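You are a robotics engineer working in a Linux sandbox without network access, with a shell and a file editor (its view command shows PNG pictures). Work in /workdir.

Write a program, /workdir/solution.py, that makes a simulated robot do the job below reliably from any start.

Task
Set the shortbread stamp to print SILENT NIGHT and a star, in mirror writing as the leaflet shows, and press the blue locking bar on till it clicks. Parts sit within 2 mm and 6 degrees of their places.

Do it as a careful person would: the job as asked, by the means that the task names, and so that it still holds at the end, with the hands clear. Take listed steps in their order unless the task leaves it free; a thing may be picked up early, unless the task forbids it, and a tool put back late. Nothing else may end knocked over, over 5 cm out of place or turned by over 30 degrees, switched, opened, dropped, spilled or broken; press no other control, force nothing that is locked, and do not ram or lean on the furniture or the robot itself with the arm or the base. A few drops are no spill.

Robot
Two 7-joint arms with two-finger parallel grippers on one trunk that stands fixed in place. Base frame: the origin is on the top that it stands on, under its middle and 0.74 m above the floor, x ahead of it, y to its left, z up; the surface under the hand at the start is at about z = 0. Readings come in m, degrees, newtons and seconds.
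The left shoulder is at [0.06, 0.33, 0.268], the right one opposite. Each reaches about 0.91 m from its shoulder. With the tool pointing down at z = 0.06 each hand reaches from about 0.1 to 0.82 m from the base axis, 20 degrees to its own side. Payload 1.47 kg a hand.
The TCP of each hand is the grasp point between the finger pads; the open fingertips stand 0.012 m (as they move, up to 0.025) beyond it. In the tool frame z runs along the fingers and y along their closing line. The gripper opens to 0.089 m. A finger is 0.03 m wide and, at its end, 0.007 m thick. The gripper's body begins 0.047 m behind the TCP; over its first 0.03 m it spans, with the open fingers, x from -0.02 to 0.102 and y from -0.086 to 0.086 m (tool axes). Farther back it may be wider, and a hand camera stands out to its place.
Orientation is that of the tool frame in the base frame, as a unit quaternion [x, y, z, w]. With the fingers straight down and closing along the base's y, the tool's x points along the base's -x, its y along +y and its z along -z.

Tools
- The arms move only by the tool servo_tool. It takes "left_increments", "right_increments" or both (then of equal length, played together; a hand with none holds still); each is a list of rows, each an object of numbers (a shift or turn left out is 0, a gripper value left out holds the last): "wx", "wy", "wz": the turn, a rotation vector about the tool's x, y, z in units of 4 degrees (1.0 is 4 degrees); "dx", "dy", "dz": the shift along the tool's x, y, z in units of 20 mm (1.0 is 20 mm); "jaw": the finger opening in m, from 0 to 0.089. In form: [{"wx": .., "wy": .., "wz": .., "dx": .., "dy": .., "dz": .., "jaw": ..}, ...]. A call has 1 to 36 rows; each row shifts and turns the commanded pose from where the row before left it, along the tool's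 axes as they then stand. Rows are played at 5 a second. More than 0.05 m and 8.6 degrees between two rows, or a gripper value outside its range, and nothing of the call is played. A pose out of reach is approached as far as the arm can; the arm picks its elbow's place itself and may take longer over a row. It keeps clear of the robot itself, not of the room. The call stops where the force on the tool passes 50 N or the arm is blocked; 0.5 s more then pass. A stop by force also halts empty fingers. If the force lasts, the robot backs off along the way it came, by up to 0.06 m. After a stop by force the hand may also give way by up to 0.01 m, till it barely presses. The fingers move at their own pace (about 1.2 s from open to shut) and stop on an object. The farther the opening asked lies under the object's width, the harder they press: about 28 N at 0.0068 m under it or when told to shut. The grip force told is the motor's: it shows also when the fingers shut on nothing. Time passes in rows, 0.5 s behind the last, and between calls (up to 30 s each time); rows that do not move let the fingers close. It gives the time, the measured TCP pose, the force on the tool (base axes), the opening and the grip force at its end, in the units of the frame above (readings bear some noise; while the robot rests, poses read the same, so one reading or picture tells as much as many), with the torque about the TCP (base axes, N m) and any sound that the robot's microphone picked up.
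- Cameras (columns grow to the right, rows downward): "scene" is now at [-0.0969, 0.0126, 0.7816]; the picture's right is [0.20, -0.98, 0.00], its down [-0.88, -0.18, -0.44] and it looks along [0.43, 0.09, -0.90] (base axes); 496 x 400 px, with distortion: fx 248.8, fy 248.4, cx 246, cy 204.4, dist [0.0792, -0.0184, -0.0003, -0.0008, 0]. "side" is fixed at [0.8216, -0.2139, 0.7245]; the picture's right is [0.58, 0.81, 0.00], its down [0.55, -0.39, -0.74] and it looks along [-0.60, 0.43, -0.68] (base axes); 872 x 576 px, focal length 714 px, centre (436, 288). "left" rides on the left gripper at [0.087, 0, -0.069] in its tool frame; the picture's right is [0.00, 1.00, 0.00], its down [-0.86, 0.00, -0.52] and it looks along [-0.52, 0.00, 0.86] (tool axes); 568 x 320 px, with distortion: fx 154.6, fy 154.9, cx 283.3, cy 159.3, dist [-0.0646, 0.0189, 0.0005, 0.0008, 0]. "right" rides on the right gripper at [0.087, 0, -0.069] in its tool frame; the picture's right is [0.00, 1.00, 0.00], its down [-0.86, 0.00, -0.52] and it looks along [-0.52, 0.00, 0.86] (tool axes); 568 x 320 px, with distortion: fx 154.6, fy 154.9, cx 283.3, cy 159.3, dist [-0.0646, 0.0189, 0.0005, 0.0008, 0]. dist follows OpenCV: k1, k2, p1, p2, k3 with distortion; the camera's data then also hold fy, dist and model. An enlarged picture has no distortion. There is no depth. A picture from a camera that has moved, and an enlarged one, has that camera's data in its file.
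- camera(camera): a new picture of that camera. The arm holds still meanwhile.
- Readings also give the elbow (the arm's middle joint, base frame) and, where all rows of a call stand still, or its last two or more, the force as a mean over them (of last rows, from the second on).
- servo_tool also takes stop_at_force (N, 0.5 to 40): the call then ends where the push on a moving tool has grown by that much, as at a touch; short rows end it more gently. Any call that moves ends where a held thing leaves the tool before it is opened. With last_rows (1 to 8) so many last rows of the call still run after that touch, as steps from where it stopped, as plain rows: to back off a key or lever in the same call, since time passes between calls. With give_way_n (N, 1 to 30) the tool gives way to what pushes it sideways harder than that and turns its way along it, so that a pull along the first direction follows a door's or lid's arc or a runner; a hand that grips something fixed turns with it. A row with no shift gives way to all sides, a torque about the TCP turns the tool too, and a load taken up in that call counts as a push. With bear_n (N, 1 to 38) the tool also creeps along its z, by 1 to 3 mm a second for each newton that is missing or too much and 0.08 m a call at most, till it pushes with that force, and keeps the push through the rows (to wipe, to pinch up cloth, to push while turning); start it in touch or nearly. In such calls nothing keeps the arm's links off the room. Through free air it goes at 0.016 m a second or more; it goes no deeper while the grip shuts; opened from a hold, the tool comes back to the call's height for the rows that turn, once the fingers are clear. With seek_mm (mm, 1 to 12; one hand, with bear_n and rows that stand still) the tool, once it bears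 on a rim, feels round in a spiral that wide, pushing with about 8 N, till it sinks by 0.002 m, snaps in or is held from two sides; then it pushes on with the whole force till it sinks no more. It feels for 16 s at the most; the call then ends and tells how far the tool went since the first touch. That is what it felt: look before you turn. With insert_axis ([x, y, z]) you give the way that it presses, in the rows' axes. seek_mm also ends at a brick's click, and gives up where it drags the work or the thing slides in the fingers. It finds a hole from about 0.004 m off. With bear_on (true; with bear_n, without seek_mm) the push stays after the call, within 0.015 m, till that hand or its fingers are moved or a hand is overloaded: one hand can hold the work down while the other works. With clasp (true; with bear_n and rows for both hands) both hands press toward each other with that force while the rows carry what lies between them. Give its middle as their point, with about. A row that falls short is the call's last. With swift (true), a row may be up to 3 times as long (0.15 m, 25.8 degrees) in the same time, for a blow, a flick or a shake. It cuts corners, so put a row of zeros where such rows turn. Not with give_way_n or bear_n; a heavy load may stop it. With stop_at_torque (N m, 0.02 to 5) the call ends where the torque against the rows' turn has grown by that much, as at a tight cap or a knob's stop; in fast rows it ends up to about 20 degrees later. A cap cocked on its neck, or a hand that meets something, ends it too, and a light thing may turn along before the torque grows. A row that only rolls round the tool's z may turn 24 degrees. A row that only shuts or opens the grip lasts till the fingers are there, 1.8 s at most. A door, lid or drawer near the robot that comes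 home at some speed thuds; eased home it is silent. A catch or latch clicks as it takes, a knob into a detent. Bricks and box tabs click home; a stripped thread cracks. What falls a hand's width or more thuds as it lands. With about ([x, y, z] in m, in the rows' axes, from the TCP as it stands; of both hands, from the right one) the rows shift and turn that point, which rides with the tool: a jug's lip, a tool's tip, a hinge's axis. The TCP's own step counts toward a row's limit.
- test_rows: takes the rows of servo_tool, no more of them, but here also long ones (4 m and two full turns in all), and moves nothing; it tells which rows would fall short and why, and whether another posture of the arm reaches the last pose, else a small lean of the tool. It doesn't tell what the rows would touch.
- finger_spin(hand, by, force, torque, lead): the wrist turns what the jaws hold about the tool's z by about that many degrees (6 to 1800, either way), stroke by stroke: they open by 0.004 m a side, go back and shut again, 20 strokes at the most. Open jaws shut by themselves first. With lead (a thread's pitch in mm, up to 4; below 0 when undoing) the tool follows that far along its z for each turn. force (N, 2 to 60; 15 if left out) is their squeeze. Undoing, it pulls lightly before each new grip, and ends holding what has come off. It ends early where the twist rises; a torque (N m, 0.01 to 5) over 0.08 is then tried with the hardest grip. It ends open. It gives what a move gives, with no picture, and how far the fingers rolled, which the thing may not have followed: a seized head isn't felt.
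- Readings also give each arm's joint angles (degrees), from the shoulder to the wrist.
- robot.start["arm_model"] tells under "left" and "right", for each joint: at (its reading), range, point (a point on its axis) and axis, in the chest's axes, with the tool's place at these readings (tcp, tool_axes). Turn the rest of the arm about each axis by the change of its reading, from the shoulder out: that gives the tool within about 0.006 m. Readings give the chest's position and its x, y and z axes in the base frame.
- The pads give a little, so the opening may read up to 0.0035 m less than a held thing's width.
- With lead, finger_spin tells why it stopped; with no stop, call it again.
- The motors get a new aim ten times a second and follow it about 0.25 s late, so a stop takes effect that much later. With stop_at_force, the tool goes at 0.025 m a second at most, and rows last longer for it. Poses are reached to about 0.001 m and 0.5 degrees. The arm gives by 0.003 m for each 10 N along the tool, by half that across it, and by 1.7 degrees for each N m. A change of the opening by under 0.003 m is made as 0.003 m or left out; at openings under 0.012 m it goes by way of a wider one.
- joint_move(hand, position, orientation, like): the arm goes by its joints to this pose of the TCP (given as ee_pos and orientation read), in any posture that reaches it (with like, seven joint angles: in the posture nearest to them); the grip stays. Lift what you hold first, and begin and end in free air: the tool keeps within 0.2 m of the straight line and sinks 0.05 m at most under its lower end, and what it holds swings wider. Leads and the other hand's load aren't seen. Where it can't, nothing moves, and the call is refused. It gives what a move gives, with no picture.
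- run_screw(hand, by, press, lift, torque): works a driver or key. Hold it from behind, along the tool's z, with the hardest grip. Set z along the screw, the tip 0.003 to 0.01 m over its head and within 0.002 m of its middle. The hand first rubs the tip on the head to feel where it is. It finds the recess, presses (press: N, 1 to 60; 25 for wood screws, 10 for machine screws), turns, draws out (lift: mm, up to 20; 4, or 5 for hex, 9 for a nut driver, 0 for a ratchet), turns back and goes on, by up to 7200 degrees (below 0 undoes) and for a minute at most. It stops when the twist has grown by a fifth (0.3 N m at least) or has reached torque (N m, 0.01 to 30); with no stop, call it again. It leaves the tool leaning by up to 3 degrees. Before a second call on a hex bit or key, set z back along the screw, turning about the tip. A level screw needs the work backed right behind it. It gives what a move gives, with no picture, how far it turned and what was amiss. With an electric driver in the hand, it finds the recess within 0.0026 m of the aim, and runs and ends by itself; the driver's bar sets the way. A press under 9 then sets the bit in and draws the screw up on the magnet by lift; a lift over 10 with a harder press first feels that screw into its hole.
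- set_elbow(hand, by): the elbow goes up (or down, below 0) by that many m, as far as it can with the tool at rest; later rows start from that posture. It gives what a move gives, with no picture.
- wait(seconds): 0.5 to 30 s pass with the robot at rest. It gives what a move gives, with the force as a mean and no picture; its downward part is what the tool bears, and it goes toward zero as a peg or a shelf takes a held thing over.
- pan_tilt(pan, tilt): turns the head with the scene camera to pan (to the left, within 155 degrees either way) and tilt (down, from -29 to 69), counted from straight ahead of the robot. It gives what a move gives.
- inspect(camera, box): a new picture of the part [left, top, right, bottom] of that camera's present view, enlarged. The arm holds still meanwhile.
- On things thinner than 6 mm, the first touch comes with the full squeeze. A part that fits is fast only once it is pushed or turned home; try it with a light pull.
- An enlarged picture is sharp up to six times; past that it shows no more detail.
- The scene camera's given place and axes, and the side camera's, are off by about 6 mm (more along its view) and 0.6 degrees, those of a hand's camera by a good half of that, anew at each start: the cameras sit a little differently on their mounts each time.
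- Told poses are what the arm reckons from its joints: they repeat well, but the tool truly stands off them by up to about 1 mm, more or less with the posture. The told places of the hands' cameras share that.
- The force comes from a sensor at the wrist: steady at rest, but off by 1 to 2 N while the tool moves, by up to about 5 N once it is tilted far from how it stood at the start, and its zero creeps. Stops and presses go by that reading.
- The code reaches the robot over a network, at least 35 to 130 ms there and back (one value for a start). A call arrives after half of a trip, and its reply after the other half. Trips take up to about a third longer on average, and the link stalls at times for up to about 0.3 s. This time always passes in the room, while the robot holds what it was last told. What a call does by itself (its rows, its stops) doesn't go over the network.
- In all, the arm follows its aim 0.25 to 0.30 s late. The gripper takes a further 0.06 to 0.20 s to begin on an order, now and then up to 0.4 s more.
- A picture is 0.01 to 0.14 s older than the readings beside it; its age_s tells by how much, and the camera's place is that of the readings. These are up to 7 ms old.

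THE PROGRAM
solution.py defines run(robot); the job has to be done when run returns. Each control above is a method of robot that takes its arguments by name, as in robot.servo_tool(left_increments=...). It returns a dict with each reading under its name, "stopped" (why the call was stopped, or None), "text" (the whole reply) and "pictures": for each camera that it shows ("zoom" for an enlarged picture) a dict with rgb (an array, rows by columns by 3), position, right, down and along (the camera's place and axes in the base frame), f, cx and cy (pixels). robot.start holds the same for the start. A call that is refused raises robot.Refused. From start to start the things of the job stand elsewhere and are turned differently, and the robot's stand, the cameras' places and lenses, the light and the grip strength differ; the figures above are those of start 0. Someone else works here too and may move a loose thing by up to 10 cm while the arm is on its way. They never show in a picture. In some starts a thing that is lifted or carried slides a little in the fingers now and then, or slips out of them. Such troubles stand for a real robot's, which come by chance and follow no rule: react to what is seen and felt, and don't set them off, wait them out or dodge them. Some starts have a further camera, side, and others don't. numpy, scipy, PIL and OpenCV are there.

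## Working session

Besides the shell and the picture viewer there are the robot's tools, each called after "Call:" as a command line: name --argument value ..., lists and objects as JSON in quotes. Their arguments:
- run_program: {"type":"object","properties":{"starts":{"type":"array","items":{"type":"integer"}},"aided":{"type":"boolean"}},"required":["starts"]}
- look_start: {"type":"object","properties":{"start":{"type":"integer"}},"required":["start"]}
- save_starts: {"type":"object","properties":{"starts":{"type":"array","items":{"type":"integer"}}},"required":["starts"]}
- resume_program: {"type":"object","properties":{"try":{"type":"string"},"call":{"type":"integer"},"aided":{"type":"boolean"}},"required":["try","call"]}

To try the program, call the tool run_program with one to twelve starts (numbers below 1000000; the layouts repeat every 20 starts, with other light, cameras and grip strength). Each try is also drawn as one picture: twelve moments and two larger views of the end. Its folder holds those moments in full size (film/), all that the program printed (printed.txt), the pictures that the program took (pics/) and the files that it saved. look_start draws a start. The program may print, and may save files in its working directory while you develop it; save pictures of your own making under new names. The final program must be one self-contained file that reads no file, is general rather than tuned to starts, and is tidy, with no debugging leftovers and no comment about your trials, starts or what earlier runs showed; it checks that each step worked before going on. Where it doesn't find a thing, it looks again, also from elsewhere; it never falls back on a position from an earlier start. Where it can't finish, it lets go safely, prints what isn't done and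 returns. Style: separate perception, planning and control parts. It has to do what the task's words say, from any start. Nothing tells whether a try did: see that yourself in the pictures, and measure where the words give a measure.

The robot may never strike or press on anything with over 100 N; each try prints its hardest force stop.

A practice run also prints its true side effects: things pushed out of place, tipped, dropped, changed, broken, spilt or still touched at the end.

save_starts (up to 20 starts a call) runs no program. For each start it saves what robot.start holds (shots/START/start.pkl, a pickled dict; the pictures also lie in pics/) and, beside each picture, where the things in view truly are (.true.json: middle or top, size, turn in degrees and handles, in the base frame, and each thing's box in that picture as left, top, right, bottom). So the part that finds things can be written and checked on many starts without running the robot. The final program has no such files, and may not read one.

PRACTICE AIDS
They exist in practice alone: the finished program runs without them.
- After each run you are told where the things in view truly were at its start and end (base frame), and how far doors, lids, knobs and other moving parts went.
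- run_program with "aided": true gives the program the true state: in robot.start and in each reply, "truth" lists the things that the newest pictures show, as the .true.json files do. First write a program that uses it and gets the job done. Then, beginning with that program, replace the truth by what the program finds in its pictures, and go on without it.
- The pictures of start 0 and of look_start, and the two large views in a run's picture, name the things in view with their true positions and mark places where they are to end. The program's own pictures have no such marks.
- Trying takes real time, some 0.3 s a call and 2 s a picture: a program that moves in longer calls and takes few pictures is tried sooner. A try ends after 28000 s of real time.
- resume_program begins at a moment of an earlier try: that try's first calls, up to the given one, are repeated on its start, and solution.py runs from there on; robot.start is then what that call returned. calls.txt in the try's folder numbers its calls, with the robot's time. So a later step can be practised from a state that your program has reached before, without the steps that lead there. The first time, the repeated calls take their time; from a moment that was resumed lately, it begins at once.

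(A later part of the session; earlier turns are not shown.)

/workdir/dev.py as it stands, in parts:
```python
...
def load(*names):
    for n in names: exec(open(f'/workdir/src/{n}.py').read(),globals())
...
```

```bash
cd /workdir && cat src/e_finding.py src/e_planning.py src/g_control.py
```

```text
# =============================================================================
# Perception: finding the board, the leaflet, the plate and the bar
# =============================================================================

LEAFLET_LEAN, LEAFLET_LENGTH = 24.0, 0.30


def table_map(views, level):
    return Patch(views, frame((0.32, 0, level)), (0.27, 0.66), MM)


def opened(mask, size):
    """The mask without its parts that are thinner than size."""
    disc = cv2.getStructuringElement(cv2.MORPH_ELLIPSE, (size, size))
    return cv2.morphologyEx(mask.astype(np.uint8), cv2.MORPH_OPEN, disc) > 0


def closed(mask, size):
    return ~opened(~mask, size)


def blobs(mask, least_area):
    """The connected parts of a mask, the largest first."""
    _, labels, stats, _ = cv2.connectedComponentsWithStats(mask.astype(np.uint8))
    areas = stats[:, cv2.CC_STAT_AREA]
    return [labels == k for k in np.argsort(-areas) if k and areas[k] >= least_area]


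def rectangle_around(points):
    """The level pose (x along its length), the length and the width of the least rectangle."""
    middle, sizes, angle = cv2.minAreaRect((points[:, :2] / MM).astype(np.float32))
    pose = frame([*np.array(middle) * MM, points[0, 2]]) @ turned(Z, angle + 90 * (sizes[1] > sizes[0]))
    return pose, max(sizes) * MM, min(sizes) * MM


def is_green(green, blue):
    return (green > 0.14) & (green > blue)


def is_blue(green, blue):
    return blue - green > 0.22


def table_tint(patch, board):
    """The tints of the table top beside the board."""
    around = patch.seen & patch.covered_by(board.grown(np.array([0.05, 0.05, 0])))
    around &= ~patch.covered_by(board.grown(4 * MM))
    return [np.median(tint[around]) for tint in patch.tints()] if around.any() else [-0.2, -0.55]


def find_board(stations):
    """The green board's box, from the pictures of one or more places."""
    patches = [table_map(views, BOARD_TOP) for views in stations]
    parts = [patch.points[blob] for patch in patches
             for blob in blobs(opened(patch.seen & is_green(*patch.tints()), 9), 4000)]
    if not parts:
        return None
    pose, length, width = rectangle_around(np.concatenate(parts))
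    return Boxes.spanning(block(length / MM - 1, width / MM - 1, -BOARD_TOP / MM, 0)).at(pose)


def find_leaflet(stations, board):
    """The leaflet that leans behind the board; if it isn't made out, a wall along the board."""
    far_edge, foot = board.corners()[:, 0].max(), []
    for views in stations:
        patch = table_map(views, 0)
        wood = table_tint(patch, board)[1]
        paper = patch.seen & (patch.tints()[1] > 0.55 * wood) & ~patch.covered_by(board.grown(3 * MM))
        paper &= patch.points[..., 0] > far_edge - 0.03
        paper &= np.abs(patch.points[..., 1] - board.poses[0, 1, 3]) < 0.38
        for blob in blobs(opened(closed(paper, 5), 35), 2500)[:1]:
            rows = np.flatnonzero(blob.any(axis=1))
            foot.append(patch.points[rows, blob[rows].argmax(axis=1), :2])
    foot = np.concatenate(foot) if foot else np.zeros((0, 2))
    slope, offset, low, high = 0.0, far_edge, -0.7, 0.7
    if len(foot) > 100:
        straight = np.abs(foot[:, 0] - np.percentile(foot[:, 0], 30)) < 0.015
        for tolerance in (8 * MM, 3 * MM, 2 * MM):
            line = np.polyfit(foot[straight, 1], foot[straight, 0], 1)
            straight = np.abs(np.polyval(line, foot[:, 1]) - foot[:, 0]) < tolerance
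            if straight.sum() < 100:
                break
        else:
            (slope, offset), low, high = line, foot[straight, 1].min() - 0.02, foot[straight, 1].max() + 0.02
    pose = frame((offset, 0, 0)) @ turned(Z, -np.degrees(np.arctan(slope))) @ turned(Y, LEAFLET_LEAN)
    return Boxes.spanning(((0, low, 0), (0.1, high, LEAFLET_LENGTH))).at(pose)


def track_plate(views, pose, filled, reach=3 * MM, give=RESTING):
    """The plate near a known pose, or None."""
    shape = plate_shape(filled)
    fit = fit_outline(views, shape, pose, reach, give)
    fit = fit_outline(views, shape, fit.pose, 1.5 * MM, give)
    return fit if fit.support > 0.6 and fit.samples > 60 else None


def find_plate(views, filled=(), give=RESTING):
    """The plate, found by its red stripe, or None."""
    patch = table_map(views, PLATE_TOP)
    green, _ = patch.tints()
    fits = []
    for blob in blobs(closed(patch.seen & (green < -0.55), 5), 200)[:8]:
        stripe, length, width = rectangle_around(patch.points[blob])
        if 0.07 < length < 0.18 and width < 0.016:
            slack = max(0.163 - length, 0) / 2
            for turn, along in itertools.product((0, 180), {0, slack, -slack} if slack > 4 * MM else {0}):
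                pose = stripe @ turned(Z, turn) @ frame(along * X - STRIPE_MIDDLE)
                fits.append(track_plate(views, pose, filled, 5 * MM, give))
    return best_fit(filter(None, fits))


def white_of(view, plate):
    """The colour that a camera gives to the plate's white."""
    colour = np.median(Patch([view], plate, (0.05, 0.015), MM).rgb, axis=(0, 1))
    return colour / colour.mean()


def find_bar(stations, scene):
    """The bar's rough pose, from its blue, or None."""
    fits = []
    for views in stations:
        patch = table_map(views, BOARD_TOP + 0.012)
        mask = patch.seen & is_blue(*patch.tints()) & ~patch.covered_by(scene.leaflet)
        for blob in blobs(opened(closed(mask, 9), 15), 3000)[:3]:
            pose, length, width = rectangle_around(patch.points[blob])
            if 0.14 < length < 0.2 and width < 0.075:
                for z in (0.012, 0.018, 0.026, 0.034, 0.042):
                    top = slide_to_level(patch.eye, pose[:3, 3], z + BLADE[1, 2])
                    guess = levelled(shifted(pose, top - pose[:3, 3]), z)
                    fits.append(fit_outline(sum(stations, []), BAR, guess, 4 * MM, (1, 1, 4 * MM, 4, 4, 90)))
    return best_fit(fits).pose if fits else None


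def track_bar(views, pose, give):
    """The bar near a known pose, or None."""
    fit = best_fit(fit_outline(views, BAR, pose, reach * MM, give) for reach in (2, 5))
    fit = fit_outline(views, BAR, fit.pose, 1.5 * MM, give)
    return fit if fit.support > 0.5 else None


# =============================================================================
# Perception: finding and reading tiles
# =============================================================================

TILE_TINT = (-0.04, -0.2)
READING_STEP, READING_RADIUS = 0.75 * MM, 12


def tile_spots(views, scene):
    """Places where something of a tile's colour and size lies, and boxes round lesser things."""
    patch = table_map(views, BOARD_TOP + 0.012)
    green, blue = patch.tints()
    wood = table_tint(patch, scene.board)
    toward_tile = np.subtract(TILE_TINT, wood)
    likeness = ((green - wood[0]) * toward_tile[0] + (blue - wood[1]) * toward_tile[1]) / (toward_tile @ toward_tile)
    on_board = patch.covered_by(scene.board.grown(np.array([-3 * MM, -3 * MM, 0])))
    mask = (on_board | (likeness > 0.45)) & ~is_green(green, blue) & ~is_blue(green, blue)
    on_plate = patch.covered_by(Boxes.spanning(PLATE_BODY).at(scene.plate).grown(1.5 * MM))
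    mask[on_plate] = ((blue < 0.5 * TILE_TINT[1]) & (green > -0.3))[on_plate]
    mask &= patch.seen & patch.covered_by(scene.board.grown(np.array([0.13, 0.13, 0])))
    seated = [TILE_SOLID.at(scene.plate @ slot.seat).grown(MM) for slot in scene.filled]
    mask &= ~patch.covered_by(joined([scene.leaflet, views[0].blockers, *seated]))
    solid, spots = opened(closed(mask, 5), 11), []
    for blob in blobs(solid, 130):
        points = patch.points[blob]
        if rectangle_around(points)[1] < 0.09:
            count = int(np.ceil(len(points) / 1150))
            order = np.argsort(apply(inverse(rectangle_around(points)[0]), points)[:, 0])
            spots += [points[part].mean(axis=0) for part in np.array_split(order, count)]
    rest = opened(mask & on_board & ~on_plate & (cv2.dilate(solid.astype(np.uint8), np.ones((9, 9))) == 0), 5)
    boxes = [NO_BOXES]
    for blob in blobs(rest, 40):
        pose, length, width = rectangle_around(slide_to_level(patch.eye, patch.points[blob], BOARD_TOP + 0.006))
        boxes.append(Boxes.spanning(block(length / MM, width / MM, -6, 2)).at(pose))
    return spots, joined(boxes)


def normalised(rows):
    return unit(rows - rows.mean(axis=-1, keepdims=True))


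@functools.cache
def letter_patterns():
    """The disc that is read, and for every letter and turn how bright it looks there."""
    x, y = np.meshgrid(*[np.arange(-READING_RADIUS, READING_RADIUS + 1)] * 2)
    disc = np.hypot(x, y) <= READING_RADIUS + 0.3
    points = np.column_stack([x[disc], y[disc], 0 * x[disc]]) * READING_STEP
    names, patterns = [], []
    for letter in LETTERS:
        blurred = cv2.GaussianBlur(255 - letter_mask(letter), (0, 0), 14)
        for turn in np.arange(0, 360, 7.5):
            columns, rows, _ = np.round(apply(turned(Z, -turn), points) / MM * 20 + 200).astype(int).T
            names.append((letter, turn))
            patterns.append(blurred[rows, columns])
    return disc, names, normalised(np.array(patterns, np.float32))


@dataclass
class Reading:
    """A letter, the tile pose that it stands for and how well it matches, up to 1."""
    letter: str
    pose: np.ndarray
    match: float


def read_letter(views, pose, slack):
    """The letter that best matches the face of a tile at about this pose."""
    disc, names, patterns = letter_patterns()
    patch = Patch(views, pose @ frame(LETTER_LEVEL * Z), [slack + READING_RADIUS * READING_STEP] * 2, READING_STEP)
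    windows = np.lib.stride_tricks.sliding_window_view(np.log(patch.rgb.mean(axis=2) + 10), disc.shape)
    matches = normalised(windows[:, :, disc]) @ patterns.T
    row, column, best = np.unravel_index(matches.argmax(), matches.shape)
    letter, turn = names[best]
    foot = patch.point_at((column + READING_RADIUS, row + READING_RADIUS)) - LETTER_LEVEL * pose[:3, 2]
    return Reading(letter, shifted(pose, foot - pose[:3, 3]) @ turned(Z, turn), float(matches.max()))


def fit_tile(views, letter, pose, reach, give=RESTING):
    """Fits a tile, trying every turn that its letter leaves open."""
    turns = {None: (0, 90), "*": (0, 45, 90, 135)}.get(letter, (0,))
    fits = [fit_outline(views, TILE_SHAPES[letter], pose @ turned(Z, turn), reach, give) for turn in turns]
    return best_fit(fit_outline(views, TILE_SHAPES[letter], fit.pose, MM, give) for fit in fits)


def upright_tile(views, spot, level):
    """The tile that stands upright on this level where the spot was seen, or None."""
    guess = slide_to_level(views[0].eye, spot, level + 0.011)
    reading = read_letter(views, frame([*guess[:2], level]), 8 * MM)
    if reading.match < 0.7:
        return None
    fit = fit_tile(views, reading.letter, reading.pose, 2 * MM)
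    return Tile(fit.pose, reading.letter) if fit.support > 0.6 else None


EDGE_DIRECTIONS, SKETCH_RADIUS, SKETCH_SLACK = 8, 20, 11


@functools.cache
def tile_sketches():
    """Turns of a tile that is seen along z, and the edge pixels that it shows in each."""
    shape, side = stepped(FLANGE, BODY, 2.2 * MM, 0), 2 * SKETCH_RADIUS + 1
    outline, turns, cells = shape.outline, [], []
    for tilt in range(0, 181, 9):
        for spin in np.linspace(0, 90, max(1, round(10 * np.sin(np.radians(tilt)))), endpoint=False):
            tipped = turned(X, tilt) @ turned(Z, spin)
            sight = tipped[2, :3]
            shown = np.maximum(outline.top @ sight, outline.side @ sight) > 0.02
            shown &= np.abs(np.cross(outline.top, outline.side) @ sight) < 0.95
            seen = outline[shown & ~shape.solid.grown(-0.15 * MM).hide(sight, outline.points)]
            for roll in range(0, 360, 9):
                turn = turned(Z, roll) @ tipped
                x, y, _ = np.round(apply(turn, seen.points - TILE_MIDDLE) / MM).astype(int).T + SKETCH_RADIUS
                along = apply(turn, np.cross(seen.top, seen.side))
                direction = np.round(np.arctan2(-along[:, 0], along[:, 1]) / np.pi * EDGE_DIRECTIONS)
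                turns.append(turn)
                cells.append(np.unique((direction.astype(int) % EDGE_DIRECTIONS * side + y) * side + x))
    starts = np.cumsum([0] + [len(c) for c in cells])
    return turns, sparse.csr_matrix((np.ones(starts[-1], np.float32), np.concatenate(cells), starts),
                                    shape=(len(turns), EDGE_DIRECTIONS * side ** 2))


def edge_maps(patch):
    """For each direction, how clearly an edge runs near each second pixel of a patch."""
    down, right = np.gradient(np.log(cv2.GaussianBlur(patch.rgb, (0, 0), 0.7) + 25), axis=(0, 1))
    xx, yy, xy = (right ** 2).mean(axis=2), (down ** 2).mean(axis=2), (right * down).mean(axis=2)
    strength, angle = np.hypot(xx - yy, 2 * xy), np.arctan2(2 * xy, xx - yy) / 2
    clear = strength / (strength + 0.022 ** 2)
    maps = [clear * np.cos(angle - np.pi * k / EDGE_DIRECTIONS) ** 12 for k in range(EDGE_DIRECTIONS)]
    return np.array([cv2.GaussianBlur(m, (0, 0), 1.3)[::2, ::2] for m in maps], np.float32)


def likely_poses(view, spot, scene, count):
    """The poses, unlike one another, in which a tile near the spot best fits a close view."""
    turns, sketches = tile_sketches()
    facing = frame(spot) @ swing(Z, unit(view.eye - spot))
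    patch = Patch([view], facing, [(SKETCH_RADIUS + SKETCH_SLACK) * MM] * 2, 0.5 * MM)
    windows = np.lib.stride_tricks.sliding_window_view(edge_maps(patch) - 0.2, [2 * SKETCH_SLACK + 1] * 2, (1, 2))
    scores = sketches @ windows.reshape(sketches.shape[1], -1)
    poses = []
    for best in np.argsort(-scores.max(axis=1))[:40 * count]:
        row, column = np.array(divmod(scores[best].argmax(), 2 * SKETCH_SLACK + 1)) - SKETCH_SLACK
        pose = facing @ frame((column * MM, row * MM, 0)) @ turns[best] @ frame(-TILE_MIDDLE)
        middle = apply(pose, TILE_MIDDLE)
        height = middle[2] - TILE_SOLID.at(pose).lowest()
        level = scene.level_under(slide_to_level(view.eye, middle, BOARD_TOP + height))
        pose = shifted(pose, slide_to_level(view.eye, middle, level + height) - middle)
        if not any(looks_alike(pose, other) for other in poses):
            poses.append(pose)
        if len(poses) == count:
            break
    return poses


def looks_alike(a, b):
    """Whether two poses of a blank tile are about the same, but for quarter turns."""
    turn = inverse(a) @ b
    return distance(a, b) < 6 * MM and tilt_of(turn) < 15 and abs(wrap(4 * heading_of(turn))) < 4 * 15


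def study_tile(views, spot, scene):
    """The tile, in whatever pose, that close views from several sides show at a spot; or None."""
    loose = (1, 1, 4 * MM, 90, 90, 90)
    guesses = [pose for view in views for pose in likely_poses(view, spot, scene, 6)]
    rough = sorted((fit_outline(views, BLANK_TILE, pose, 3 * MM, loose) for pose in guesses), key=lambda f: -f.merit)
    fit, letter = best_fit(fit_tile(views, None, f.pose, 1.5 * MM, loose) for f in rough[:3]), None
    facing = max(views, key=lambda view: unit(view.eye - fit.pose[:3, 3]) @ fit.pose[:3, 2])
    if unit(facing.eye - fit.pose[:3, 3]) @ fit.pose[:3, 2] > 0.6:
        reading = read_letter([facing], fit.pose, 2.5 * MM)
        if reading.match > 0.65:
            fit, letter = fit_tile(views, reading.letter, reading.pose, 1.5 * MM, loose), reading.letter
    if fit.support < 0.45:
        return None
    if tilt_of(fit.pose) < 6:
        level = min((0, BOARD_TOP, PLATE_TOP - POCKET_DEPTH, PLATE_TOP), key=lambda z: abs(z - fit.pose[2, 3]))
        if abs(level - fit.pose[2, 3]) < 2 * MM:
            fit = fit_tile(views, letter, levelled(fit.pose, level), 1.5 * MM)
    return Tile(fit.pose, letter)


def track_tile(view, tile):
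    """A close view's fit of a tile that is about where it was, or None."""
    pose = tile.pose
    if tile.upright and tile.letter:
        reading = read_letter([view], pose, 8 * MM)
        if reading.letter != tile.letter or reading.match < 0.6:
            return None
        pose = reading.pose
        if tile.letter in HALF_TURN_ALIKE:
            period = 45 if tile.letter == "*" else 180
            pose = pose @ turned(Z, period * round(wrap(heading_of(tile.pose) - heading_of(pose)) / period))
    if tile.upright:
        fit = fit_tile([view], tile.letter, pose, 2 * MM)
    else:
        fit = fit_outline([view], TILE_SHAPES[tile.letter], pose, 2 * MM)
    return fit if fit.support > 0.45 else None


def track_held(view, shape, tool, held):
    """The pose in the tool's axes of a part between the fingers, which may have slid down."""
    down = unit(-tool[2, :3] * (1, 0, 1))
    fits = []
    for slide, pitch in itertools.product(np.arange(0, 11, 1.5) * MM, (0, -7, 7)):
        start = tool @ shifted(frame(held[:3, 3]) @ turned(Y, pitch) @ shifted(held, -held[:3, 3]), slide * down)
        give = (0.6 * MM, 0.6 * MM, (0.7 if slide else 0.3) * MM, 0.01, 2, 0.01)
        fit = fit_outline([view], shape, start, 1.5 * MM, give, tool[:3, :3])
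        fit.support -= 0.03 * (slide > 0) + 0.03 * (pitch != 0)
        fits.append(fit)
        if len(fits) == 1 and fit.support > 0.72:
            break
    fit = max(fits, key=lambda fit: fit.support)
    return inverse(tool) @ fit.pose if fit.support > 0.4 else None


def is_seated(view, plate, slot):
    """Whether a slanting view shows the right tile, the right way up, down in its pocket."""
    seat = plate @ slot.seat
    reading = read_letter([view], seat, 3 * MM)
    period = 45 if slot.letter == "*" else 180 if slot.letter in HALF_TURN_ALIKE else 360
    turn = wrap((heading_of(reading.pose) - heading_of(seat)) * 360 / period) * period / 360
    if reading.letter != slot.letter or reading.match < 0.55 or abs(turn) > 10:
        return False
    shape = TILE_SHAPES[slot.letter]
    above_plate = Shape(shape.outline[shape.outline.points[:, 2] > BODY[0, 2] + MM], shape.solid)
    fit = fit_outline([view], above_plate, shifted(seat, reading.pose[:3, 3] - seat[:3, 3]), MM)
    return fit.support > 0.45 and distance(fit.pose, seat) < 1.7 * MM and angle_between(fit.pose, seat) < 5


# =============================================================================
# Planning: room to move, routes and viewpoints
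# =============================================================================

ROW_SHIFT, ROW_TURN = 0.04, 8.0


def hand_pose(pos, yaw, pitch=0.0, roll=0.0):
    """The tool pointing down, turned by yaw; a pitch above 0 raises its camera."""
    return frame(pos) @ turned(Z, yaw) @ turned(X, roll) @ TOOL_DOWN @ turned(Y, pitch)


def hand_angles(pose):
    """Yaw, roll and pitch of a tool pose."""
    return Rotation.from_matrix((pose @ TOOL_DOWN)[:3, :3]).as_euler("ZXY", degrees=True)


def sweep(start, end, laps=0, shift=ROW_SHIFT):
    """Evenly spaced tool poses after start up to end, with extra laps of yaw."""
    first, last = hand_angles(start), hand_angles(end)
    change = wrap(last - first) + (360 * laps, 0, 0)
    span = np.hypot(change[0], change[2]) + abs(change[1])
    count = max(1, int(np.ceil(distance(start, end) / shift)), int(np.ceil(span / ROW_TURN)))
    poses = []
    for part in np.arange(1, count + 1) / count:
        yaw, roll, pitch = first + part * change
        poses.append(hand_pose(start[:3, 3] + part * (end[:3, 3] - start[:3, 3]), yaw, pitch, roll))
    return poses


def viewpoint(target, reach, yaw, pitch=0.0, slant=22.0):
    """The tool pose whose camera has the target this far off, slant degrees off the fingers' line."""
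    pose = hand_pose((0, 0, 0), yaw, pitch)
    sight = np.array([-np.sin(np.radians(slant)), 0, np.cos(np.radians(slant))])
    return shifted(pose, target - apply(pose, CAMERA_IN_TOOL[:3, 3] + reach * sight))


def balls_gap(a, b):
    apart = np.linalg.norm(a[..., :, None, :3] - b[:, :3], axis=-1)
    return (apart - a[..., :, None, 3] - b[:, 3]).min(axis=(-2, -1))


class Room:
    """Tells how much room one arm has among the things and the rest of the robot."""
    FINGER_MARGIN, BODY_MARGIN, ARM_MARGIN = 1.2 * MM, 7 * MM, 8 * MM

    def __init__(self, chain, things, other_arm):
        self.chain, self.things = chain, things
        self.others = np.vstack([HEAD_POST, other_arm])
        self.robot = np.vstack([self.others, chain.column])

    def for_hand(self, pose, gap, load=NO_BOXES):
        """Room beyond the margins for the hand and what it carries; below 0: too tight."""
        near, body = (finger_boxes(gap) + load).at(pose), body_boxes(gap).at(pose)
        to_robot = ((near + body).distance_to(self.robot[:, :3]) - self.robot[:, 3]).min()
        return min(near.gap_to(self.things) - self.FINGER_MARGIN,
                   body.gap_to(self.things) - self.BODY_MARGIN, to_robot - self.BODY_MARGIN)

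    def for_arm(self, poses):
        """Room for the arm's links at each tool pose, and the joint angles there."""
        joints, reached = self.chain.postures(poses)
        balls = self.chain.balls(joints)
        flat = balls.reshape(-1, 4)
        to_things = (self.things.distance_to(flat[:, :3]) - flat[:, 3]).reshape(len(joints), -1)
        room = np.minimum.reduce([to_things.min(axis=1), balls_gap(balls, self.others),
                                  balls_gap(balls[:, -5:], self.chain.column)])
        return np.where(reached, room - self.ARM_MARGIN, -1.0), joints

    def admits(self, poses, gap, load=NO_BOXES, spare=0.0):
        return (all(self.for_hand(pose, gap, load) >= spare for pose in poses)
                and self.for_arm(poses)[0].min() >= 0)

    def routes(self, start, roll_joint, end, gap, load=NO_BOXES):
        """Free routes from start to end as lists of poses, the plainest first."""
        side = np.sign(self.chain.shoulder[1])
        spare = min(12 * MM, 0.5 * self.for_hand(start, gap, load), 0.5 * self.for_hand(end, gap, load))
        for height, hub in itertools.product((0, 0.15, 0.24, 0.36), (None, 0.12, 0.3, -0.05)):
            rise, fall = (shifted(p, Z * max(0, height - p[2, 3])) for p in (start, end))
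            for laps in (0, 1, -1):
                if hub is None:
                    legs = [sweep(rise, fall, laps)]
                else:
                    place = np.array([0.32, side * hub, max(rise[2, 3], fall[2, 3])])
                    arrive, leave = (shifted(p, place - p[:3, 3]) for p in (rise, fall))
                    legs = [sweep(rise, arrive), sweep(arrive, leave, laps), sweep(leave, fall)]
                if distance(start, rise) > 0:
                    legs = [sweep(start, rise), [rise]] + legs
                if distance(fall, end) > 0:
                    legs = legs + [[fall], sweep(fall, end)]
                path = [pose for leg in legs for pose in leg]
                room, joints = self.for_arm([start] + path)
                roll = roll_joint + np.cumsum(wrap(np.diff(joints[:, 6])))
                if (np.abs(roll).max() < max(185, abs(roll_joint) + 1) and room[1:].min() >= min(0, room[0])
                        and all(self.for_hand(pose, gap, load) >= spare for pose in path)):
                    yield path


# =============================================================================
# Control
# =============================================================================

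class Trouble(Exception):
    """A step did not work out."""


class Link:
    """Calls the robot and keeps its latest readings."""

    def __init__(self, robot):
        self.robot, self.readings = robot, dict(robot.start)

    def call(self, control, **arguments):
        reply = getattr(self.robot, control)(**arguments)
        self.readings.update(reply)
        return reply


def increments(start, poses):
    rows = []
    for before, after in zip([start] + poses, poses):
        step = inverse(before) @ after
        values = np.concatenate([step[:3, 3] / 0.02, rotvec(step) / 4.0])
        rows.append(dict(zip(("dx", "dy", "dz", "wx", "wy", "wz"), map(float, values))))
    return rows


class Arm:
    """One arm with its gripper and its hand camera."""

    def __init__(self, link, name):
        self.link, self.name = link, name
        start = link.robot.start
        chest = from_axes(*np.array(start["chest axes"], float), start["chest position"])
        self.chain = Chain(start["arm_model"][name], chest)
        self.lens = start["pictures"][name]
        self.mount_error = np.eye(4)
        self.aim = self.pose

    def reading(self, key):
        return np.array(self.link.readings[f"{self.name}_{key}"], float)

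    @property
    def pose(self):
        turn = Rotation.from_quat(self.reading("orientation")).as_rotvec(degrees=True)
        return frame(self.reading("ee_pos"), turn)

    @property
    def gap(self):
        return float(self.reading("finger_gap"))

    @property
    def joints(self):
        return self.reading("joint angles")

    def balls(self):
        """Balls that cover this arm and its hand as they stand."""
        hand = apply(self.pose, [(0, 0, -0.11), (0, 0.04, -0.05), (0, -0.04, -0.05), (0, 0, -0.01),
                                 (0.09, 0, -0.08)])
        return np.vstack([self.chain.column, self.chain.balls(self.joints[None])[0],
                          np.column_stack([hand, np.full(len(hand), 0.06)])])

    def reaches(self, poses):
        """Asks the robot whether the arm can follow these poses."""
        stride = int(np.ceil(len(poses) / 35))
        rows = increments(self.aim, poses[stride - 1:-1:stride] + poses[-1:])
        return "fall short" not in self.link.robot.test_rows(**{f"{self.name}_increments": rows})["text"]

    def play(self, poses, jaw=None, **options):
        """Moves through the poses, one row each; returns why it stopped early, or None."""
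        for first in range(0, len(poses), 36):
            part = poses[first:first + 36]
            rows = increments(self.aim, part)
            if jaw is not None:
                rows = [dict(row, jaw=float(jaw)) for row in rows]
            stopped = self.link.call("servo_tool", **{f"{self.name}_increments": rows}, **options)["stopped"]
            self.aim = self.pose if stopped else part[-1]
            if stopped:
                return stopped
        return None

    def move(self, end, shift=ROW_SHIFT, rest=0, jaw=None, **options):
        return self.play(sweep(self.aim, end, shift=shift) + [end] * rest, jaw, **options)

    def set_jaw(self, gap):
        self.play([self.aim], gap)

    def snap(self, target, zoom):
        """An enlarged picture from the hand camera around a point of the room."""
        lens = self.lens
        height, width = lens["rgb"].shape[:2]
        seen = apply(inverse(self.pose @ CAMERA_IN_TOOL @ self.mount_error), target)
        reach = np.array([width, height]) / (2 * zoom * lens["f"])
        k1, k2 = lens.get("dist", (0, 0))[:2]
        box = []
        for corner in (seen[:2] / seen[2] - reach, seen[:2] / seen[2] + reach):
            r2 = min(corner @ corner, 3.0)
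            pixel = np.array([lens["cx"], lens["cy"]]) + lens["f"] * corner * (1 + k1 * r2 + k2 * r2 ** 2)
            box += [int(round(v)) for v in np.clip(pixel, 0, (width, height))]
        picture = self.link.robot.inspect(camera=self.name, box=box)["pictures"]["zoom"]
        return View(picture, self.mount_error)
```

```bash
cd /workdir && cat exp2.py dev.py show.py
```

```text
import pickle, time, os
np.set_printoptions(precision=2,suppress=True,linewidth=200)
def run(robot):
    link=Link(robot); arms={n:Arm(link,n) for n in ('left','right')}
    truth={}
    def note(r):
        for t in r.get('truth',[]) if isinstance(r.get('truth',[]),list) else r['truth']['things']:
            if 'size' in t: truth[(t['name'],round(t['centre'][0],2),round(t['centre'][1],2))]=t
    note(robot.start)
    out=[]; LOG=open('log.txt','w')
    def log(*a): print(*a,file=LOG,flush=True)
    def things():
        return Boxes.spanning(((-1,-1,-0.1),(1,1,0.036)))+Boxes.spanning(((0,-1,0),(0.1,1,0.3))).at(frame((0.465,0,0))@turned(Y,25))
    def room(a): return Room(a.chain,things(),arms['left' if a.name=='right' else 'right'].balls())
    def go(a,cands,jaw=None):
        rm=room(a)
        for p in cands:
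            if not rm.admits([p],a.gap,spare=0.004): continue
            for k,path in enumerate(rm.routes(a.aim,a.joints[6],p,a.gap)):
                if k>1: break
                if not a.reaches(path): continue
                a.play(path+[p],jaw); return True
        log('FAILED',a.name,cands[0][:3,3]); return False
    def snap(a,P,z,kind):
        v=a.snap(np.array(P,float),z); out.append(dict(kind=kind,arm=a.name,pic=dict(rgb=v.rgb.astype('u1'),f=v.f,cx=v.centre[0]+PIXEL_CENTRE,cy=v.centre[1]+PIXEL_CENTRE,position=v.told[:3,3],right=v.told[:3,0],down=v.told[:3,1],along=v.told[:3,2]),pose=a.pose,gap=a.gap,target=np.array(P),mount=a.mount_error))
        v.blockers=finger_boxes(a.gap).at(a.pose); return v
    def park(a):
        s=np.sign(a.chain.shoulder[1]); go(a,[hand_pose((0.28,s*0.5,0.25),-s*90)],0.03)
    def by_yaw(a,f,yaws):
        y0=hand_angles(a.aim)[0]
        return [f(y) for y in sorted(yaws,key=lambda y:abs(wrap(y-y0)))]
    get=lambda n:[t for t in truth.values() if t['name']==n][0]
    t=get('stamp plate'); pc=np.array(t['centre']); pc[2]=PLATE_TOP; plate=frame(pc)@turned(Z,t['yaw'])
    for a in arms.values(): park(a)
    a=arms['right']; s=-1; S=[]
    def see_plate(v,P,wide=True):
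        r=max((fit_outline([v],PLATE,shifted(P,np.array(d)*MM),8*MM) for d in [(0,0,0),(3,3,0),(-3,3,0),(3,-3,0),(-3,-3,0)][:5 if wide else 1]),key=lambda r:r.support)
        return fit_outline([v],PLATE,r.pose,2*MM)
    for y,p in ((0,15),(-s*90,0),(180,20),(s*90,-5)):
        if go(a,[viewpoint(pc,0.24,y+d,p,15) for d in (0,20,-20,40,-40)]):
            v=snap(a,pc,2.2,'plate'); r=see_plate(v,plate); S.append((v.told,inverse(v.pose)@r.pose))
    note(robot.camera(camera='right'))
    a.mount_error,plate,rms=fit_mount(S,plate); log('mount',a.mount_error[:3,3]*1e3,rotvec(a.mount_error),rms*1e3)
    def rel(A,B): D=inverse(A)@B; return np.r_[D[:3,3]*1e3,rotvec(D)]
    def state(tag,ref):
        r=link.readings; log('  ',tag,'err',(a.pose[:3,3]-ref[:3,3])*1e3,rotvec(a.pose@inverse(ref)),'F',a.reading('ft_force'),'gap %.1f'%(a.gap*1e3),a.reading('gripper_force'),(r['stopped'] or '')[:18])
    rng=np.random.default_rng(1)
    def mv(p,**k):
        s=a.move(p,**k)
        if not s: a.aim=a.aim@frame(*np.split(0.5*rel(a.aim,a.pose)*[MM,MM,MM,1,1,1],2))
    for t in list(truth.values()):
        if 'tile' not in t['name'] or t['tilt'] or t['centre'][0]>0.40 or t['centre'][1]>0.22 or t['centre'][0]<0.19: continue
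        k='*' if 'star' in t['name'] else t['name'][7].upper()
        if k not in 'NIHS*': continue
        T=frame([*t['centre'][:2],0.010])@turned(Z,t['yaw']); ok=False
        for flip in (0,180):
            Gp=hand_pose((0,0,0.008+0.025),flip)
            if room(a).admits([shifted(T@Gp,Z*0.03)],0.03) and abs(room(a).for_arm([T@Gp])[1][:,6]).max()<150: ok=True; break
        if ok and go(a,[shifted(T@Gp,Z*0.055)],0.03): break
    v=snap(a,apply(T,TILE_MIDDLE),5,'look '+k); give=(1,1,1e-6,1e-3,1e-3,90)
    r=fit_outline([v],TILE_SHAPES[k],T,3*MM,give); r=fit_outline([v],TILE_SHAPES[k],r.pose,1*MM,give); log(k,flip,'look',rel(T,r.pose),r.support); T=r.pose
    mv(shifted(T@Gp,Z*0.018),rest=1); mv(T@Gp,shift=0.005,rest=1,stop_at_force=5)
    a.set_jaw(0.012); state('shut',T@Gp); H=inverse(a.pose)@T
    H=frame(H[:3,3])@inverse(frame(rotvec_deg=rotvec(Gp)))
    mv(shifted(T@Gp,Z*0.06))
    for n,sl in enumerate(SLOTS+SLOTS[:6]):
        c=[plate@sl.seat@turned(Z,f) for f in (0,180)]
        c=[q for q in c if room(a).admits([shifted(q@inverse(H),Z*0.02)],0.02) and abs(room(a).for_arm([q@inverse(H)])[1][0,6])<160]
        if not c: continue
        q=min(c,key=lambda q:abs(wrap(heading_of(q@inverse(H))-heading_of(a.aim)))); Sq=inverse(plate)@q
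        go(a,[shifted(q@inverse(H),Z*0.035)]); mv(shifted(q@inverse(H),Z*0.024),rest=1)
        v=snap(a,apply(a.pose@H,TILE_MIDDLE),6,'held '+k); v.blockers=finger_boxes(a.gap-0.001).at(a.pose)
        r=fit_outline([v],TILE_SHAPES[k],a.pose@H,1.5*MM,(1,1,0.0003,.01,1,.01),a.pose[:3,:3]); dH=rel(a.pose@H,r.pose); H=inverse(a.pose)@r.pose
        w=snap(a,apply(plate,sl.mouth*0.6),2.2,'over '+k); w.blockers=w.blockers+TILE_SOLID.at(r.pose)
        rp=see_plate(w,plate,False); off=rng.uniform(-1.2,1.2,2)*(n%2)
        log(n,'x %.3f'%q[0,3],'dH',dH[[0,1,2,4]],round(r.support,2),'dplate',rel(plate,rp.pose)[[0,1,2,5]],round(rp.support,2),'off',off)
        plate=frame(rp.pose[:3,3])@turned(Z,heading_of(rp.pose))
        goal=plate@Sq@frame((off[0]*MM,off[1]*MM,0))@inverse(H)
        for h in (0.013,0.0075): mv(shifted(goal,Z*h),shift=0.005,rest=1)
        mv(shifted(goal,-Z*0.0015),shift=0.001,stop_at_force=2); state('land',goal)
        for rad in (0.7,1.2,1.8,2.4):
            if a.pose[2,3]-goal[2,3]<0.0015: break
            ring=[shifted(a.aim,rad*MM*np.array([np.cos(u),np.sin(u),0])) for u in np.arange(11)*2*np.pi/10+rad*3]
            a.play([a.aim]+ring+[a.aim]*2,bear_n=2.5); state('ring %g'%rad,goal); a.aim=shifted(a.aim,Z*(a.pose[2,3]-a.aim[2,3]))
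        mv(shifted(a.aim,Z*0.03),shift=0.005)
    pickle.dump(dict(views=out,truth=list(truth.values()),start=robot.start,plate=plate),open('views.pkl','wb'))
import pickle,glob,time,sys
from show import sheet
def load(*names):
    for n in names: exec(open(f'/workdir/src/{n}.py').read(),globals())
def draw(view,shape,pose,sc=1,im=None,col=(255,0,0)):
    if im is None: im=cv2.resize(view.rgb.astype('u1'),None,fx=sc,fy=sc,interpolation=cv2.INTER_CUBIC)
    _,_,px,_=visible_edges(view,shape,pose)
    for p in (px+0.5)*sc-0.5: cv2.circle(im,(int(p[0]*16),int(p[1]*16)),12,col,-1,cv2.LINE_AA,4)
    return im
import sys,pickle,numpy as np,cv2
def sheet(ims,out,cols,sc=1.0,labels=None):
    ims=[cv2.resize(np.ascontiguousarray(m),None,fx=sc,fy=sc,interpolation=cv2.INTER_AREA if sc<1 else cv2.INTER_CUBIC) for m in ims]
    h=max(m.shape[0] for m in ims); w=max(m.shape[1] for m in ims)
    W=np.zeros((h*((len(ims)+cols-1)//cols),w*cols,3),np.uint8)
    for i,m in enumerate(ims):
        if labels: cv2.putText(m,str(labels[i]),(2,12),0,0.42,(255,255,0),1)
        W[(i//cols)*h:(i//cols)*h+m.shape[0],(i%cols)*w:(i%cols)*w+m.shape[1]]=m
    cv2.imwrite(out,W[...,::-1])
if __name__=='__main__':
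    V=[v for f in sys.argv[4:] for v in pickle.load(open(f,'rb'))['views'] if any(v['kind'].startswith(k) for k in sys.argv[1].split(','))]
    sheet([v['pic']['rgb'] for v in V],'pics/m.png',int(sys.argv[2]),float(sys.argv[3]),[v['kind'] for v in V])
```

View /workdir/start0/pics/000_side.png

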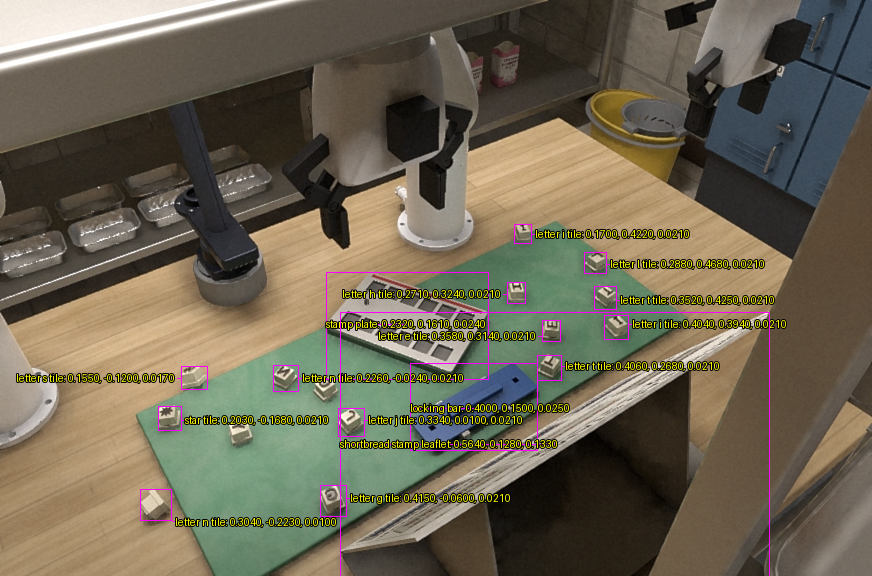

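```bash
cd /workdir && git add src dev.py show.py >/dev/null 2>&1; git commit -qm "modules" ; ls shots/0 shots/0/pics runs; python3 -c "
import json
t=json.load(open('shots/0/pics/000_scene.true.json'))
print(type(t)); 
for x in (t['things'] if isinstance(t,dict) else t): print(x)
" | cut -c1-260; cat collect.py | head -60
```

```text
runs:
002_start8
003_start8
004_start8
005_start10
005_start12
005_start8
006_start8
006_start9
007_start12
007_start18
008_start12
009_start12
009_start18

shots/0:
pics
start.pkl

shots/0/pics:
000_left.json
000_left.png
000_left.true.json
000_right.json
000_right.png
000_right.true.json
000_scene.json
000_scene.png
000_scene.true.json
000_side.json
000_side.png
000_side.true.json
<class 'dict'>
{'name': 'stamp plate', 'centre': [0.232, 0.161, 0.024], 'size': [0.19, 0.124, 0.027], 'yaw': 29.0, 'tilt': 0, 'foot_top_z': [0.01, 0.037], 'box': [194, 184, 244, 244]}
{'name': 'letter s tile', 'centre': [0.155, -0.12, 0.017], 'size': [0.022, 0.024, 0.022], 'yaw': 133.0, 'tilt': 31, 'foot_top_z': [-0.001, 0.035], 'box': [295, 244, 304, 254]}
{'name': 'letter i tile', 'centre': [0.404, 0.394, 0.021], 'size': [0.022, 0.024, 0.022], 'yaw': -97.0, 'tilt': 0, 'foot_top_z': [0.01, 0.032], 'box': [164, 157, 172, 166]}
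{'name': 'letter l tile', 'centre': [0.288, 0.468, 0.021], 'size': [0.022, 0.024, 0.022], 'yaw': -179.0, 'tilt': 0, 'foot_top_z': [0.01, 0.032]}
{'name': 'letter e tile', 'centre': [0.358, 0.314, 0.021], 'size': [0.022, 0.024, 0.022], 'yaw': -42.0, 'tilt': 0, 'foot_top_z': [0.01, 0.032], 'box': [181, 170, 190, 180]}
{'name': 'letter n tile', 'centre': [0.226, -0.024, 0.021], 'size': [0.022, 0.024, 0.022], 'yaw': 26.0, 'tilt': 0, 'foot_top_z': [0.01, 0.032], 'box': [268, 220, 277, 228]}
{'name': 'letter t tile', 'centre': [0.406, 0.268, 0.021], 'size': [0.022, 0.024, 0.022], 'yaw': -159.0, 'tilt': 0, 'foot_top_z': [0.01, 0.032], 'box': [198, 162, 205, 170]}
{'name': 'letter n tile', 'centre': [0.304, -0.223, 0.01], 'size': [0.022, 0.024, 0.022], 'yaw': 99.0, 'tilt': 99, 'foot_top_z': [-0.003, 0.023], 'box': [329, 208, 338, 218]}
{'name': 'letter i tile', 'centre': [0.17, 0.422, 0.021], 'size': [0.022, 0.024, 0.022], 'yaw': 64.0, 'tilt': 0, 'foot_top_z': [0.01, 0.032]}
{'name': 'letter g tile', 'centre': [0.415, -0.06, 0.021], 'size': [0.022, 0.024, 0.022], 'yaw': 81.0, 'tilt': 0, 'foot_top_z': [0.01, 0.032], 'box': [285, 174, 293, 182]}
{'name': 'letter h tile', 'centre': [0.271, 0.324, 0.021], 'size': [0.022, 0.024, 0.022], 'yaw': -120.0, 'tilt': 0, 'foot_top_z': [0.01, 0.032], 'box': [171, 191, 180, 200]}
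{'name': 'letter t tile', 'centre': [0.352, 0.425, 0.021], 'size': [0.022, 0.024, 0.022], 'yaw': -86.0, 'tilt': 0, 'foot_top_z': [0.01, 0.032], 'box': [152, 167, 159, 175]}
{'name': 'star tile', 'centre': [0.203, -0.168, 0.021], 'size': [0.022, 0.024, 0.022], 'yaw': -25.0, 'tilt': 0, 'foot_top_z': [0.01, 0.032], 'box': [311, 233, 321, 243]}
{'name': 'locking bar', 'centre': [0.4, 0.15, 0.025], 'size': [0.164, 0.051, 0.014], 'yaw': -90.0, 'tilt': 0, 'foot_top_z': [0.018, 0.032], 'box': [208, 163, 255, 181]}
{'name': 'shortbread stamp leaflet', 'centre': [0.564, 0.128, 0.133], 'size': [0.42, 0.193, 0.265], 'yaw': -91.0, 'tilt': 0, 'foot_top_z': [0.0, 0.265], 'box': [184, 60, 318, 169]}
{'name': 'letter j tile', 'centre': [0.334, 0.01, 0.021], 'size': [0.022, 0.024, 0.022], 'yaw': -175.0, 'tilt': 0, 'foot_top_z': [0.01, 0.032], 'box': [264, 190, 271, 198]}
import pickle, time, os
class View:
    def __init__(s,p,e): s.p=p
def run(robot):
    link=Link(robot); arms={n:Arm(link,n) for n in ('left','right')}
    tag=os.path.basename(os.getcwd())
    truth={}
    def note(r):
        for t in r.get('truth',[]) if isinstance(r.get('truth',[]),list) else r['truth']['things']:
            if 'size' in t: truth[(t['name'],round(t['centre'][0],2),round(t['centre'][1],2))]=t
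    note(robot.start)
    out=[]; log=[]
    def things():
        b=Boxes.spanning(((-1,-1,-0.1),(1,1,0.036)))
        lf=[t for t in truth.values() if 'leaflet' in t['name']]
        x0=lf[0]['centre'][0]-0.0965-0.008 if lf else 0.455
        return b+Boxes.spanning(((0,-1,0),(0.1,1,0.3))).at(frame((x0,0,0))@turned(Y,25))
    def room(a): return Room(a.chain,things(),arms['left' if a.name=='right' else 'right'].balls())
    def go(a,cands,jaw=None):
        rm=room(a); t0=time.time()
        for p in cands:
            if not rm.admits([p],a.gap,spare=0.008): continue
            for k,path in enumerate(rm.routes(a.aim,a.joints[6],p,a.gap)):
                if k>1: break
                ok=a.reaches(path)
                if not ok: log.append(('noreach',a.name,np.round(p[:3,3],3),np.round(hand_angles(p)))); continue
                t1=time.time()
                s=a.play(path+[p],jaw)
                log.append((a.name,np.round(p[:3,3],3),np.round(hand_angles(p)),len(path),s,np.round((a.pose[:3,3]-p[:3,3])*1e3,1),np.round(a.joints),np.round(a.chain.postures([p])[0][0]),round(t1-t0,1)))
                return True
        log.append(('FAILED',a.name,np.round(cands[0][:3,3],3))); return False
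    def snap(a,P,z,kind):
        v=a.snap(np.array(P,float),z); out.append(dict(kind=kind,arm=a.name,pic=v.p,pose=a.pose,gap=a.gap,target=np.array(P)))
    def park(a):
        s=np.sign(a.chain.shoulder[1]); go(a,[hand_pose((0.28,s*0.5,0.25),-s*90)],0.03)
    def by_yaw(a,f,yaws):
        y0=hand_angles(a.aim)[0]
        return [f(y) for y in sorted(yaws,key=lambda y:abs(wrap(y-y0)))]
    get=lambda n:[t for t in truth.values() if t['name']==n][0]
    plate=get('stamp plate'); pc=np.array(plate['centre']); pc[2]=0.024
    for a in arms.values(): park(a)
    for a in arms.values():
        s=np.sign(a.chain.shoulder[1]); c=np.array([0.29,pc[1]+s*0.2,0.02])
        if go(a,[viewpoint(c,0.40,y,12,12) for y in (0,180)]):
            note(robot.camera(camera=a.name))
            snap(a,c,1.3,'wide')
            for dx in (-0.09,0.1): snap(a,c+[dx,0,0],3.2,'mid')
        for y,p in ((0,15),(-s*90,0),(180,20),(s*90,-5)):
            if go(a,[viewpoint(pc,0.24,y+d,p,15) for d in (0,20,-20,40,-40)]): snap(a,pc,2.2,'plate')
        for t in list(truth.values()):
            P=np.array(t['centre'])
            if 'tile' in t['name'] and (P[1]-pc[1])*s>0:
                if t['tilt']:
                    for y in (0,120,240):
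                        if go(a,[viewpoint(P,d,y+e,p) for d in (0.19,0.26,0.33) for p in (0,20,-20) for e in (0,30,-30)]): snap(a,P,5,'odd '+t['name'])
                elif FULL:
                    if go(a,by_yaw(a,lambda y:viewpoint(P+[0,0,.011],0.18,y,22),range(0,360,45))+[viewpoint(P,0.25,y,0) for y in range(0,360,45)]): snap(a,P+[0,0,.011],6,'top '+t['name'])
                    if go(a,by_yaw(a,lambda y:viewpoint(P,0.17,y,-15,28),t['yaw']+np.arange(0,360,90))): snap(a,P,6,'side '+t['name'])
            if 'bar' in t['name'] and s<0:
                for y,p in ((0,20),(90,0),(-45,-10)):bash: git: command not found
```

```bash
cd /workdir && python3 -c "
import json,glob
for s in range(20):
    T={}
    for f in glob.glob(f'shots/{s}/pics/*.true.json'):
        for t in json.load(open(f))['things']:
            if 'size' in t: T[(t['name'],tuple(t['centre']))]=t
    tl=[t for t in T.values() if 'tile' in t['name']]
    L=lambda t:'*' if 'star' in t['name'] else t['name'][7]
    p=[t for t in T.values() if 'plate' in t['name']]
    print(s,''.join(sorted(L(t) for t in tl)),p[0]['centre'][:2] if p else '',[(L(t),t['centre'],t['yaw'],t['tilt']) for t in tl if t['tilt']])
"
```

```text
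0 *eghiijlnnstt [0.232, 0.161] [('s', [0.155, -0.12, 0.017], 133.0, 31), ('n', [0.304, -0.223, 0.01], 99.0, 99)]
1 *eghiijlnnstt [0.237, -0.055] []
2 *eghiijlnnstty [0.265, 0.05] [('s', [0.132, -0.17, 0.011], 79.0, 102)]
3 *eghiijlnnstt [0.244, 0.012] [('s', [0.148, -0.118, 0.015], -87.0, 37)]
4 *eghiijlnnstt [0.223, 0.073] [('h', [0.241, 0.416, 0.015], -13.0, 29), ('*', [0.13, -0.135, 0.01], -17.0, 99)]
5 *eghiilnnstt [0.266, 0.006] [('l', [0.15, 0.183, 0.015], 65.0, 30), ('h', [0.156, 0.223, 0.017], 45.0, 30)]
6 *eghiijlnnstty [0.248, -0.044] [('l', [0.145, 0.215, 0.015], -2.0, 39), ('n', [0.312, -0.426, 0.01], -123.0, 99)]
7 *eghiijlnnstty [0.249, -0.052] [('h', [0.138, 0.129, 0.011], -80.0, 102), ('*', [0.135, -0.156, 0.011], 63.0, 102)]
8 *eghiijlnnostt [0.265, 0.1] []
9 *eghiilnnstt [0.222, -0.072] [('l', [0.149, 0.188, 0.015], 83.0, 28), ('i', [0.139, 0.135, 0.011], -104.0, 102), ('*', [0.194, -0.428, 0.011], 170.0, 102)]
10 *eghiijlnnostt [0.265, 0.0] [('*', [0.139, -0.186, 0.01], 176.0, 99)]
11 *eghiijlnnstty [0.267, 0.061] [('s', [0.14, -0.121, 0.01], 159.0, 99)]
12 *eghiijlnnostt [0.254, 0.008] []
13 *eghiijlnnstt [0.263, 0.142] [('*', [0.138, -0.012, 0.01], -147.0, 99)]
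14 *eghiijlnnstt [0.22, 0.118] [('s', [0.156, -0.051, 0.017], -135.0, 33)]
15 *eghiijlnnstt [0.222, 0.05] [('i', [0.25, 0.426, 0.01], 75.0, 99)]
16 *eghiijlnnstt [0.221, -0.061] [('h', [0.233, 0.319, 0.015], -93.0, 42), ('t', [0.132, 0.127, 0.01], -14.0, 99)]
17 *eghiijlnnstt [0.252, 0.002] [('e', [0.471, 0.146, 0.011], -94.0, 102)]
18 *eghiilnnstty [0.224, -0.057] []
19 *eghiijlnnstt [0.265, 0.05] [('i', [0.133, -0.067, 0.01], -177.0, 99)]
```

```bash
cd /workdir && df -h . | tail -1; python3 -c "
import pickle
s=pickle.load(open('shots/0/start.pkl','rb'))
print(s.keys()); print(s['arm_model']['left']['range']); print(s['pictures']['left'].keys())
"; grep -n -i -B2 -A3 "snap" runs/007_start12/log.txt | head -30; tail -5 runs/007_start12/calls.txt | cut -c1-200; ls runs/007_start12 runs/007_start12/pics | head -20; grep -n -i "bar" exp1.py | cut -c1-260
```

```text
/dev/vda        252G  1.8G   80G   3% /
dict_keys(['stopped', 'text', 'time_s', 'left_ee_pos', 'left_orientation', 'left_ft_force', 'left_moment', 'left_finger_gap', 'left_gripper_force', 'left_joint angles', 'left_elbow', 'right_ee_pos', 'right_orientation', 'right_ft_force', 'right_moment', 'right_finger_gap', 'right_gripper_force', 'right_joint angles', 'right_elbow', 'chest position', 'chest axes', 'head pan, tilt', 'pictures', 'arm_model'])
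[[-175.0, 175.0], [-116.0, 118.0], [-175.0, 175.0], [-3.0, 181.0], [-175.0, 175.0], [-95.0, 178.0], [-175.0, 175.0]]
dict_keys(['position', 'right', 'down', 'along', 'f', 'cx', 'cy', 'fy', 'dist', 'model', 'age_s', 'rgb'])
141 182.6 s servo_tool
142 182.6 s inspect
143 182.7 s test_rows
144 190.2 s servo_tool
145 190.3 s inspect
runs/007_start12:
calls.txt
film
film.png
log.txt
pics
printed.txt
solution.py
views.pkl

runs/007_start12/pics:
000_left.json
000_left.png
000_right.json
000_right.png
000_scene.json
000_scene.png
000_side.json
000_side.png
010_zoom.json
94:    # the bar
95:    t=get('locking bar'); B=frame([*t['centre'][:2],0.018])@turned(Z,t['yaw']); Gp=hand_pose((0,0,0.0055+0.025),0)
98:        v=snap(a,B[:3,3],1.8,'bar'); r=fit_outline([v],BAR,B,4*MM,(1,1,1e-6,1e-3,1e-3,90)); log('bar',rel(B,r.pose),r.support); B=r.pose
99:        a.move(shifted(B@Gp,Z*0.02),rest=1); a.move(B@Gp,shift=0.003,rest=1,stop_at_force=4); state('bar down',B@Gp); a.set_jaw(0.0); state('shut',B@Gp); H=inverse(a.pose)@B
103:        w=snap(a,(a.pose@H)[:3,3],1.5,'barheld'); r=fit_outline([w],BAR,a.pose@H,2*MM); log('held',rel(a.pose@H,r.pose),r.support); 
104:        w.blockers=w.blockers+BAR.solid.at(r.pose); rp=see_plate(w,plate,False); log('plate',rel(plate,rp.pose),rp.support)
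```

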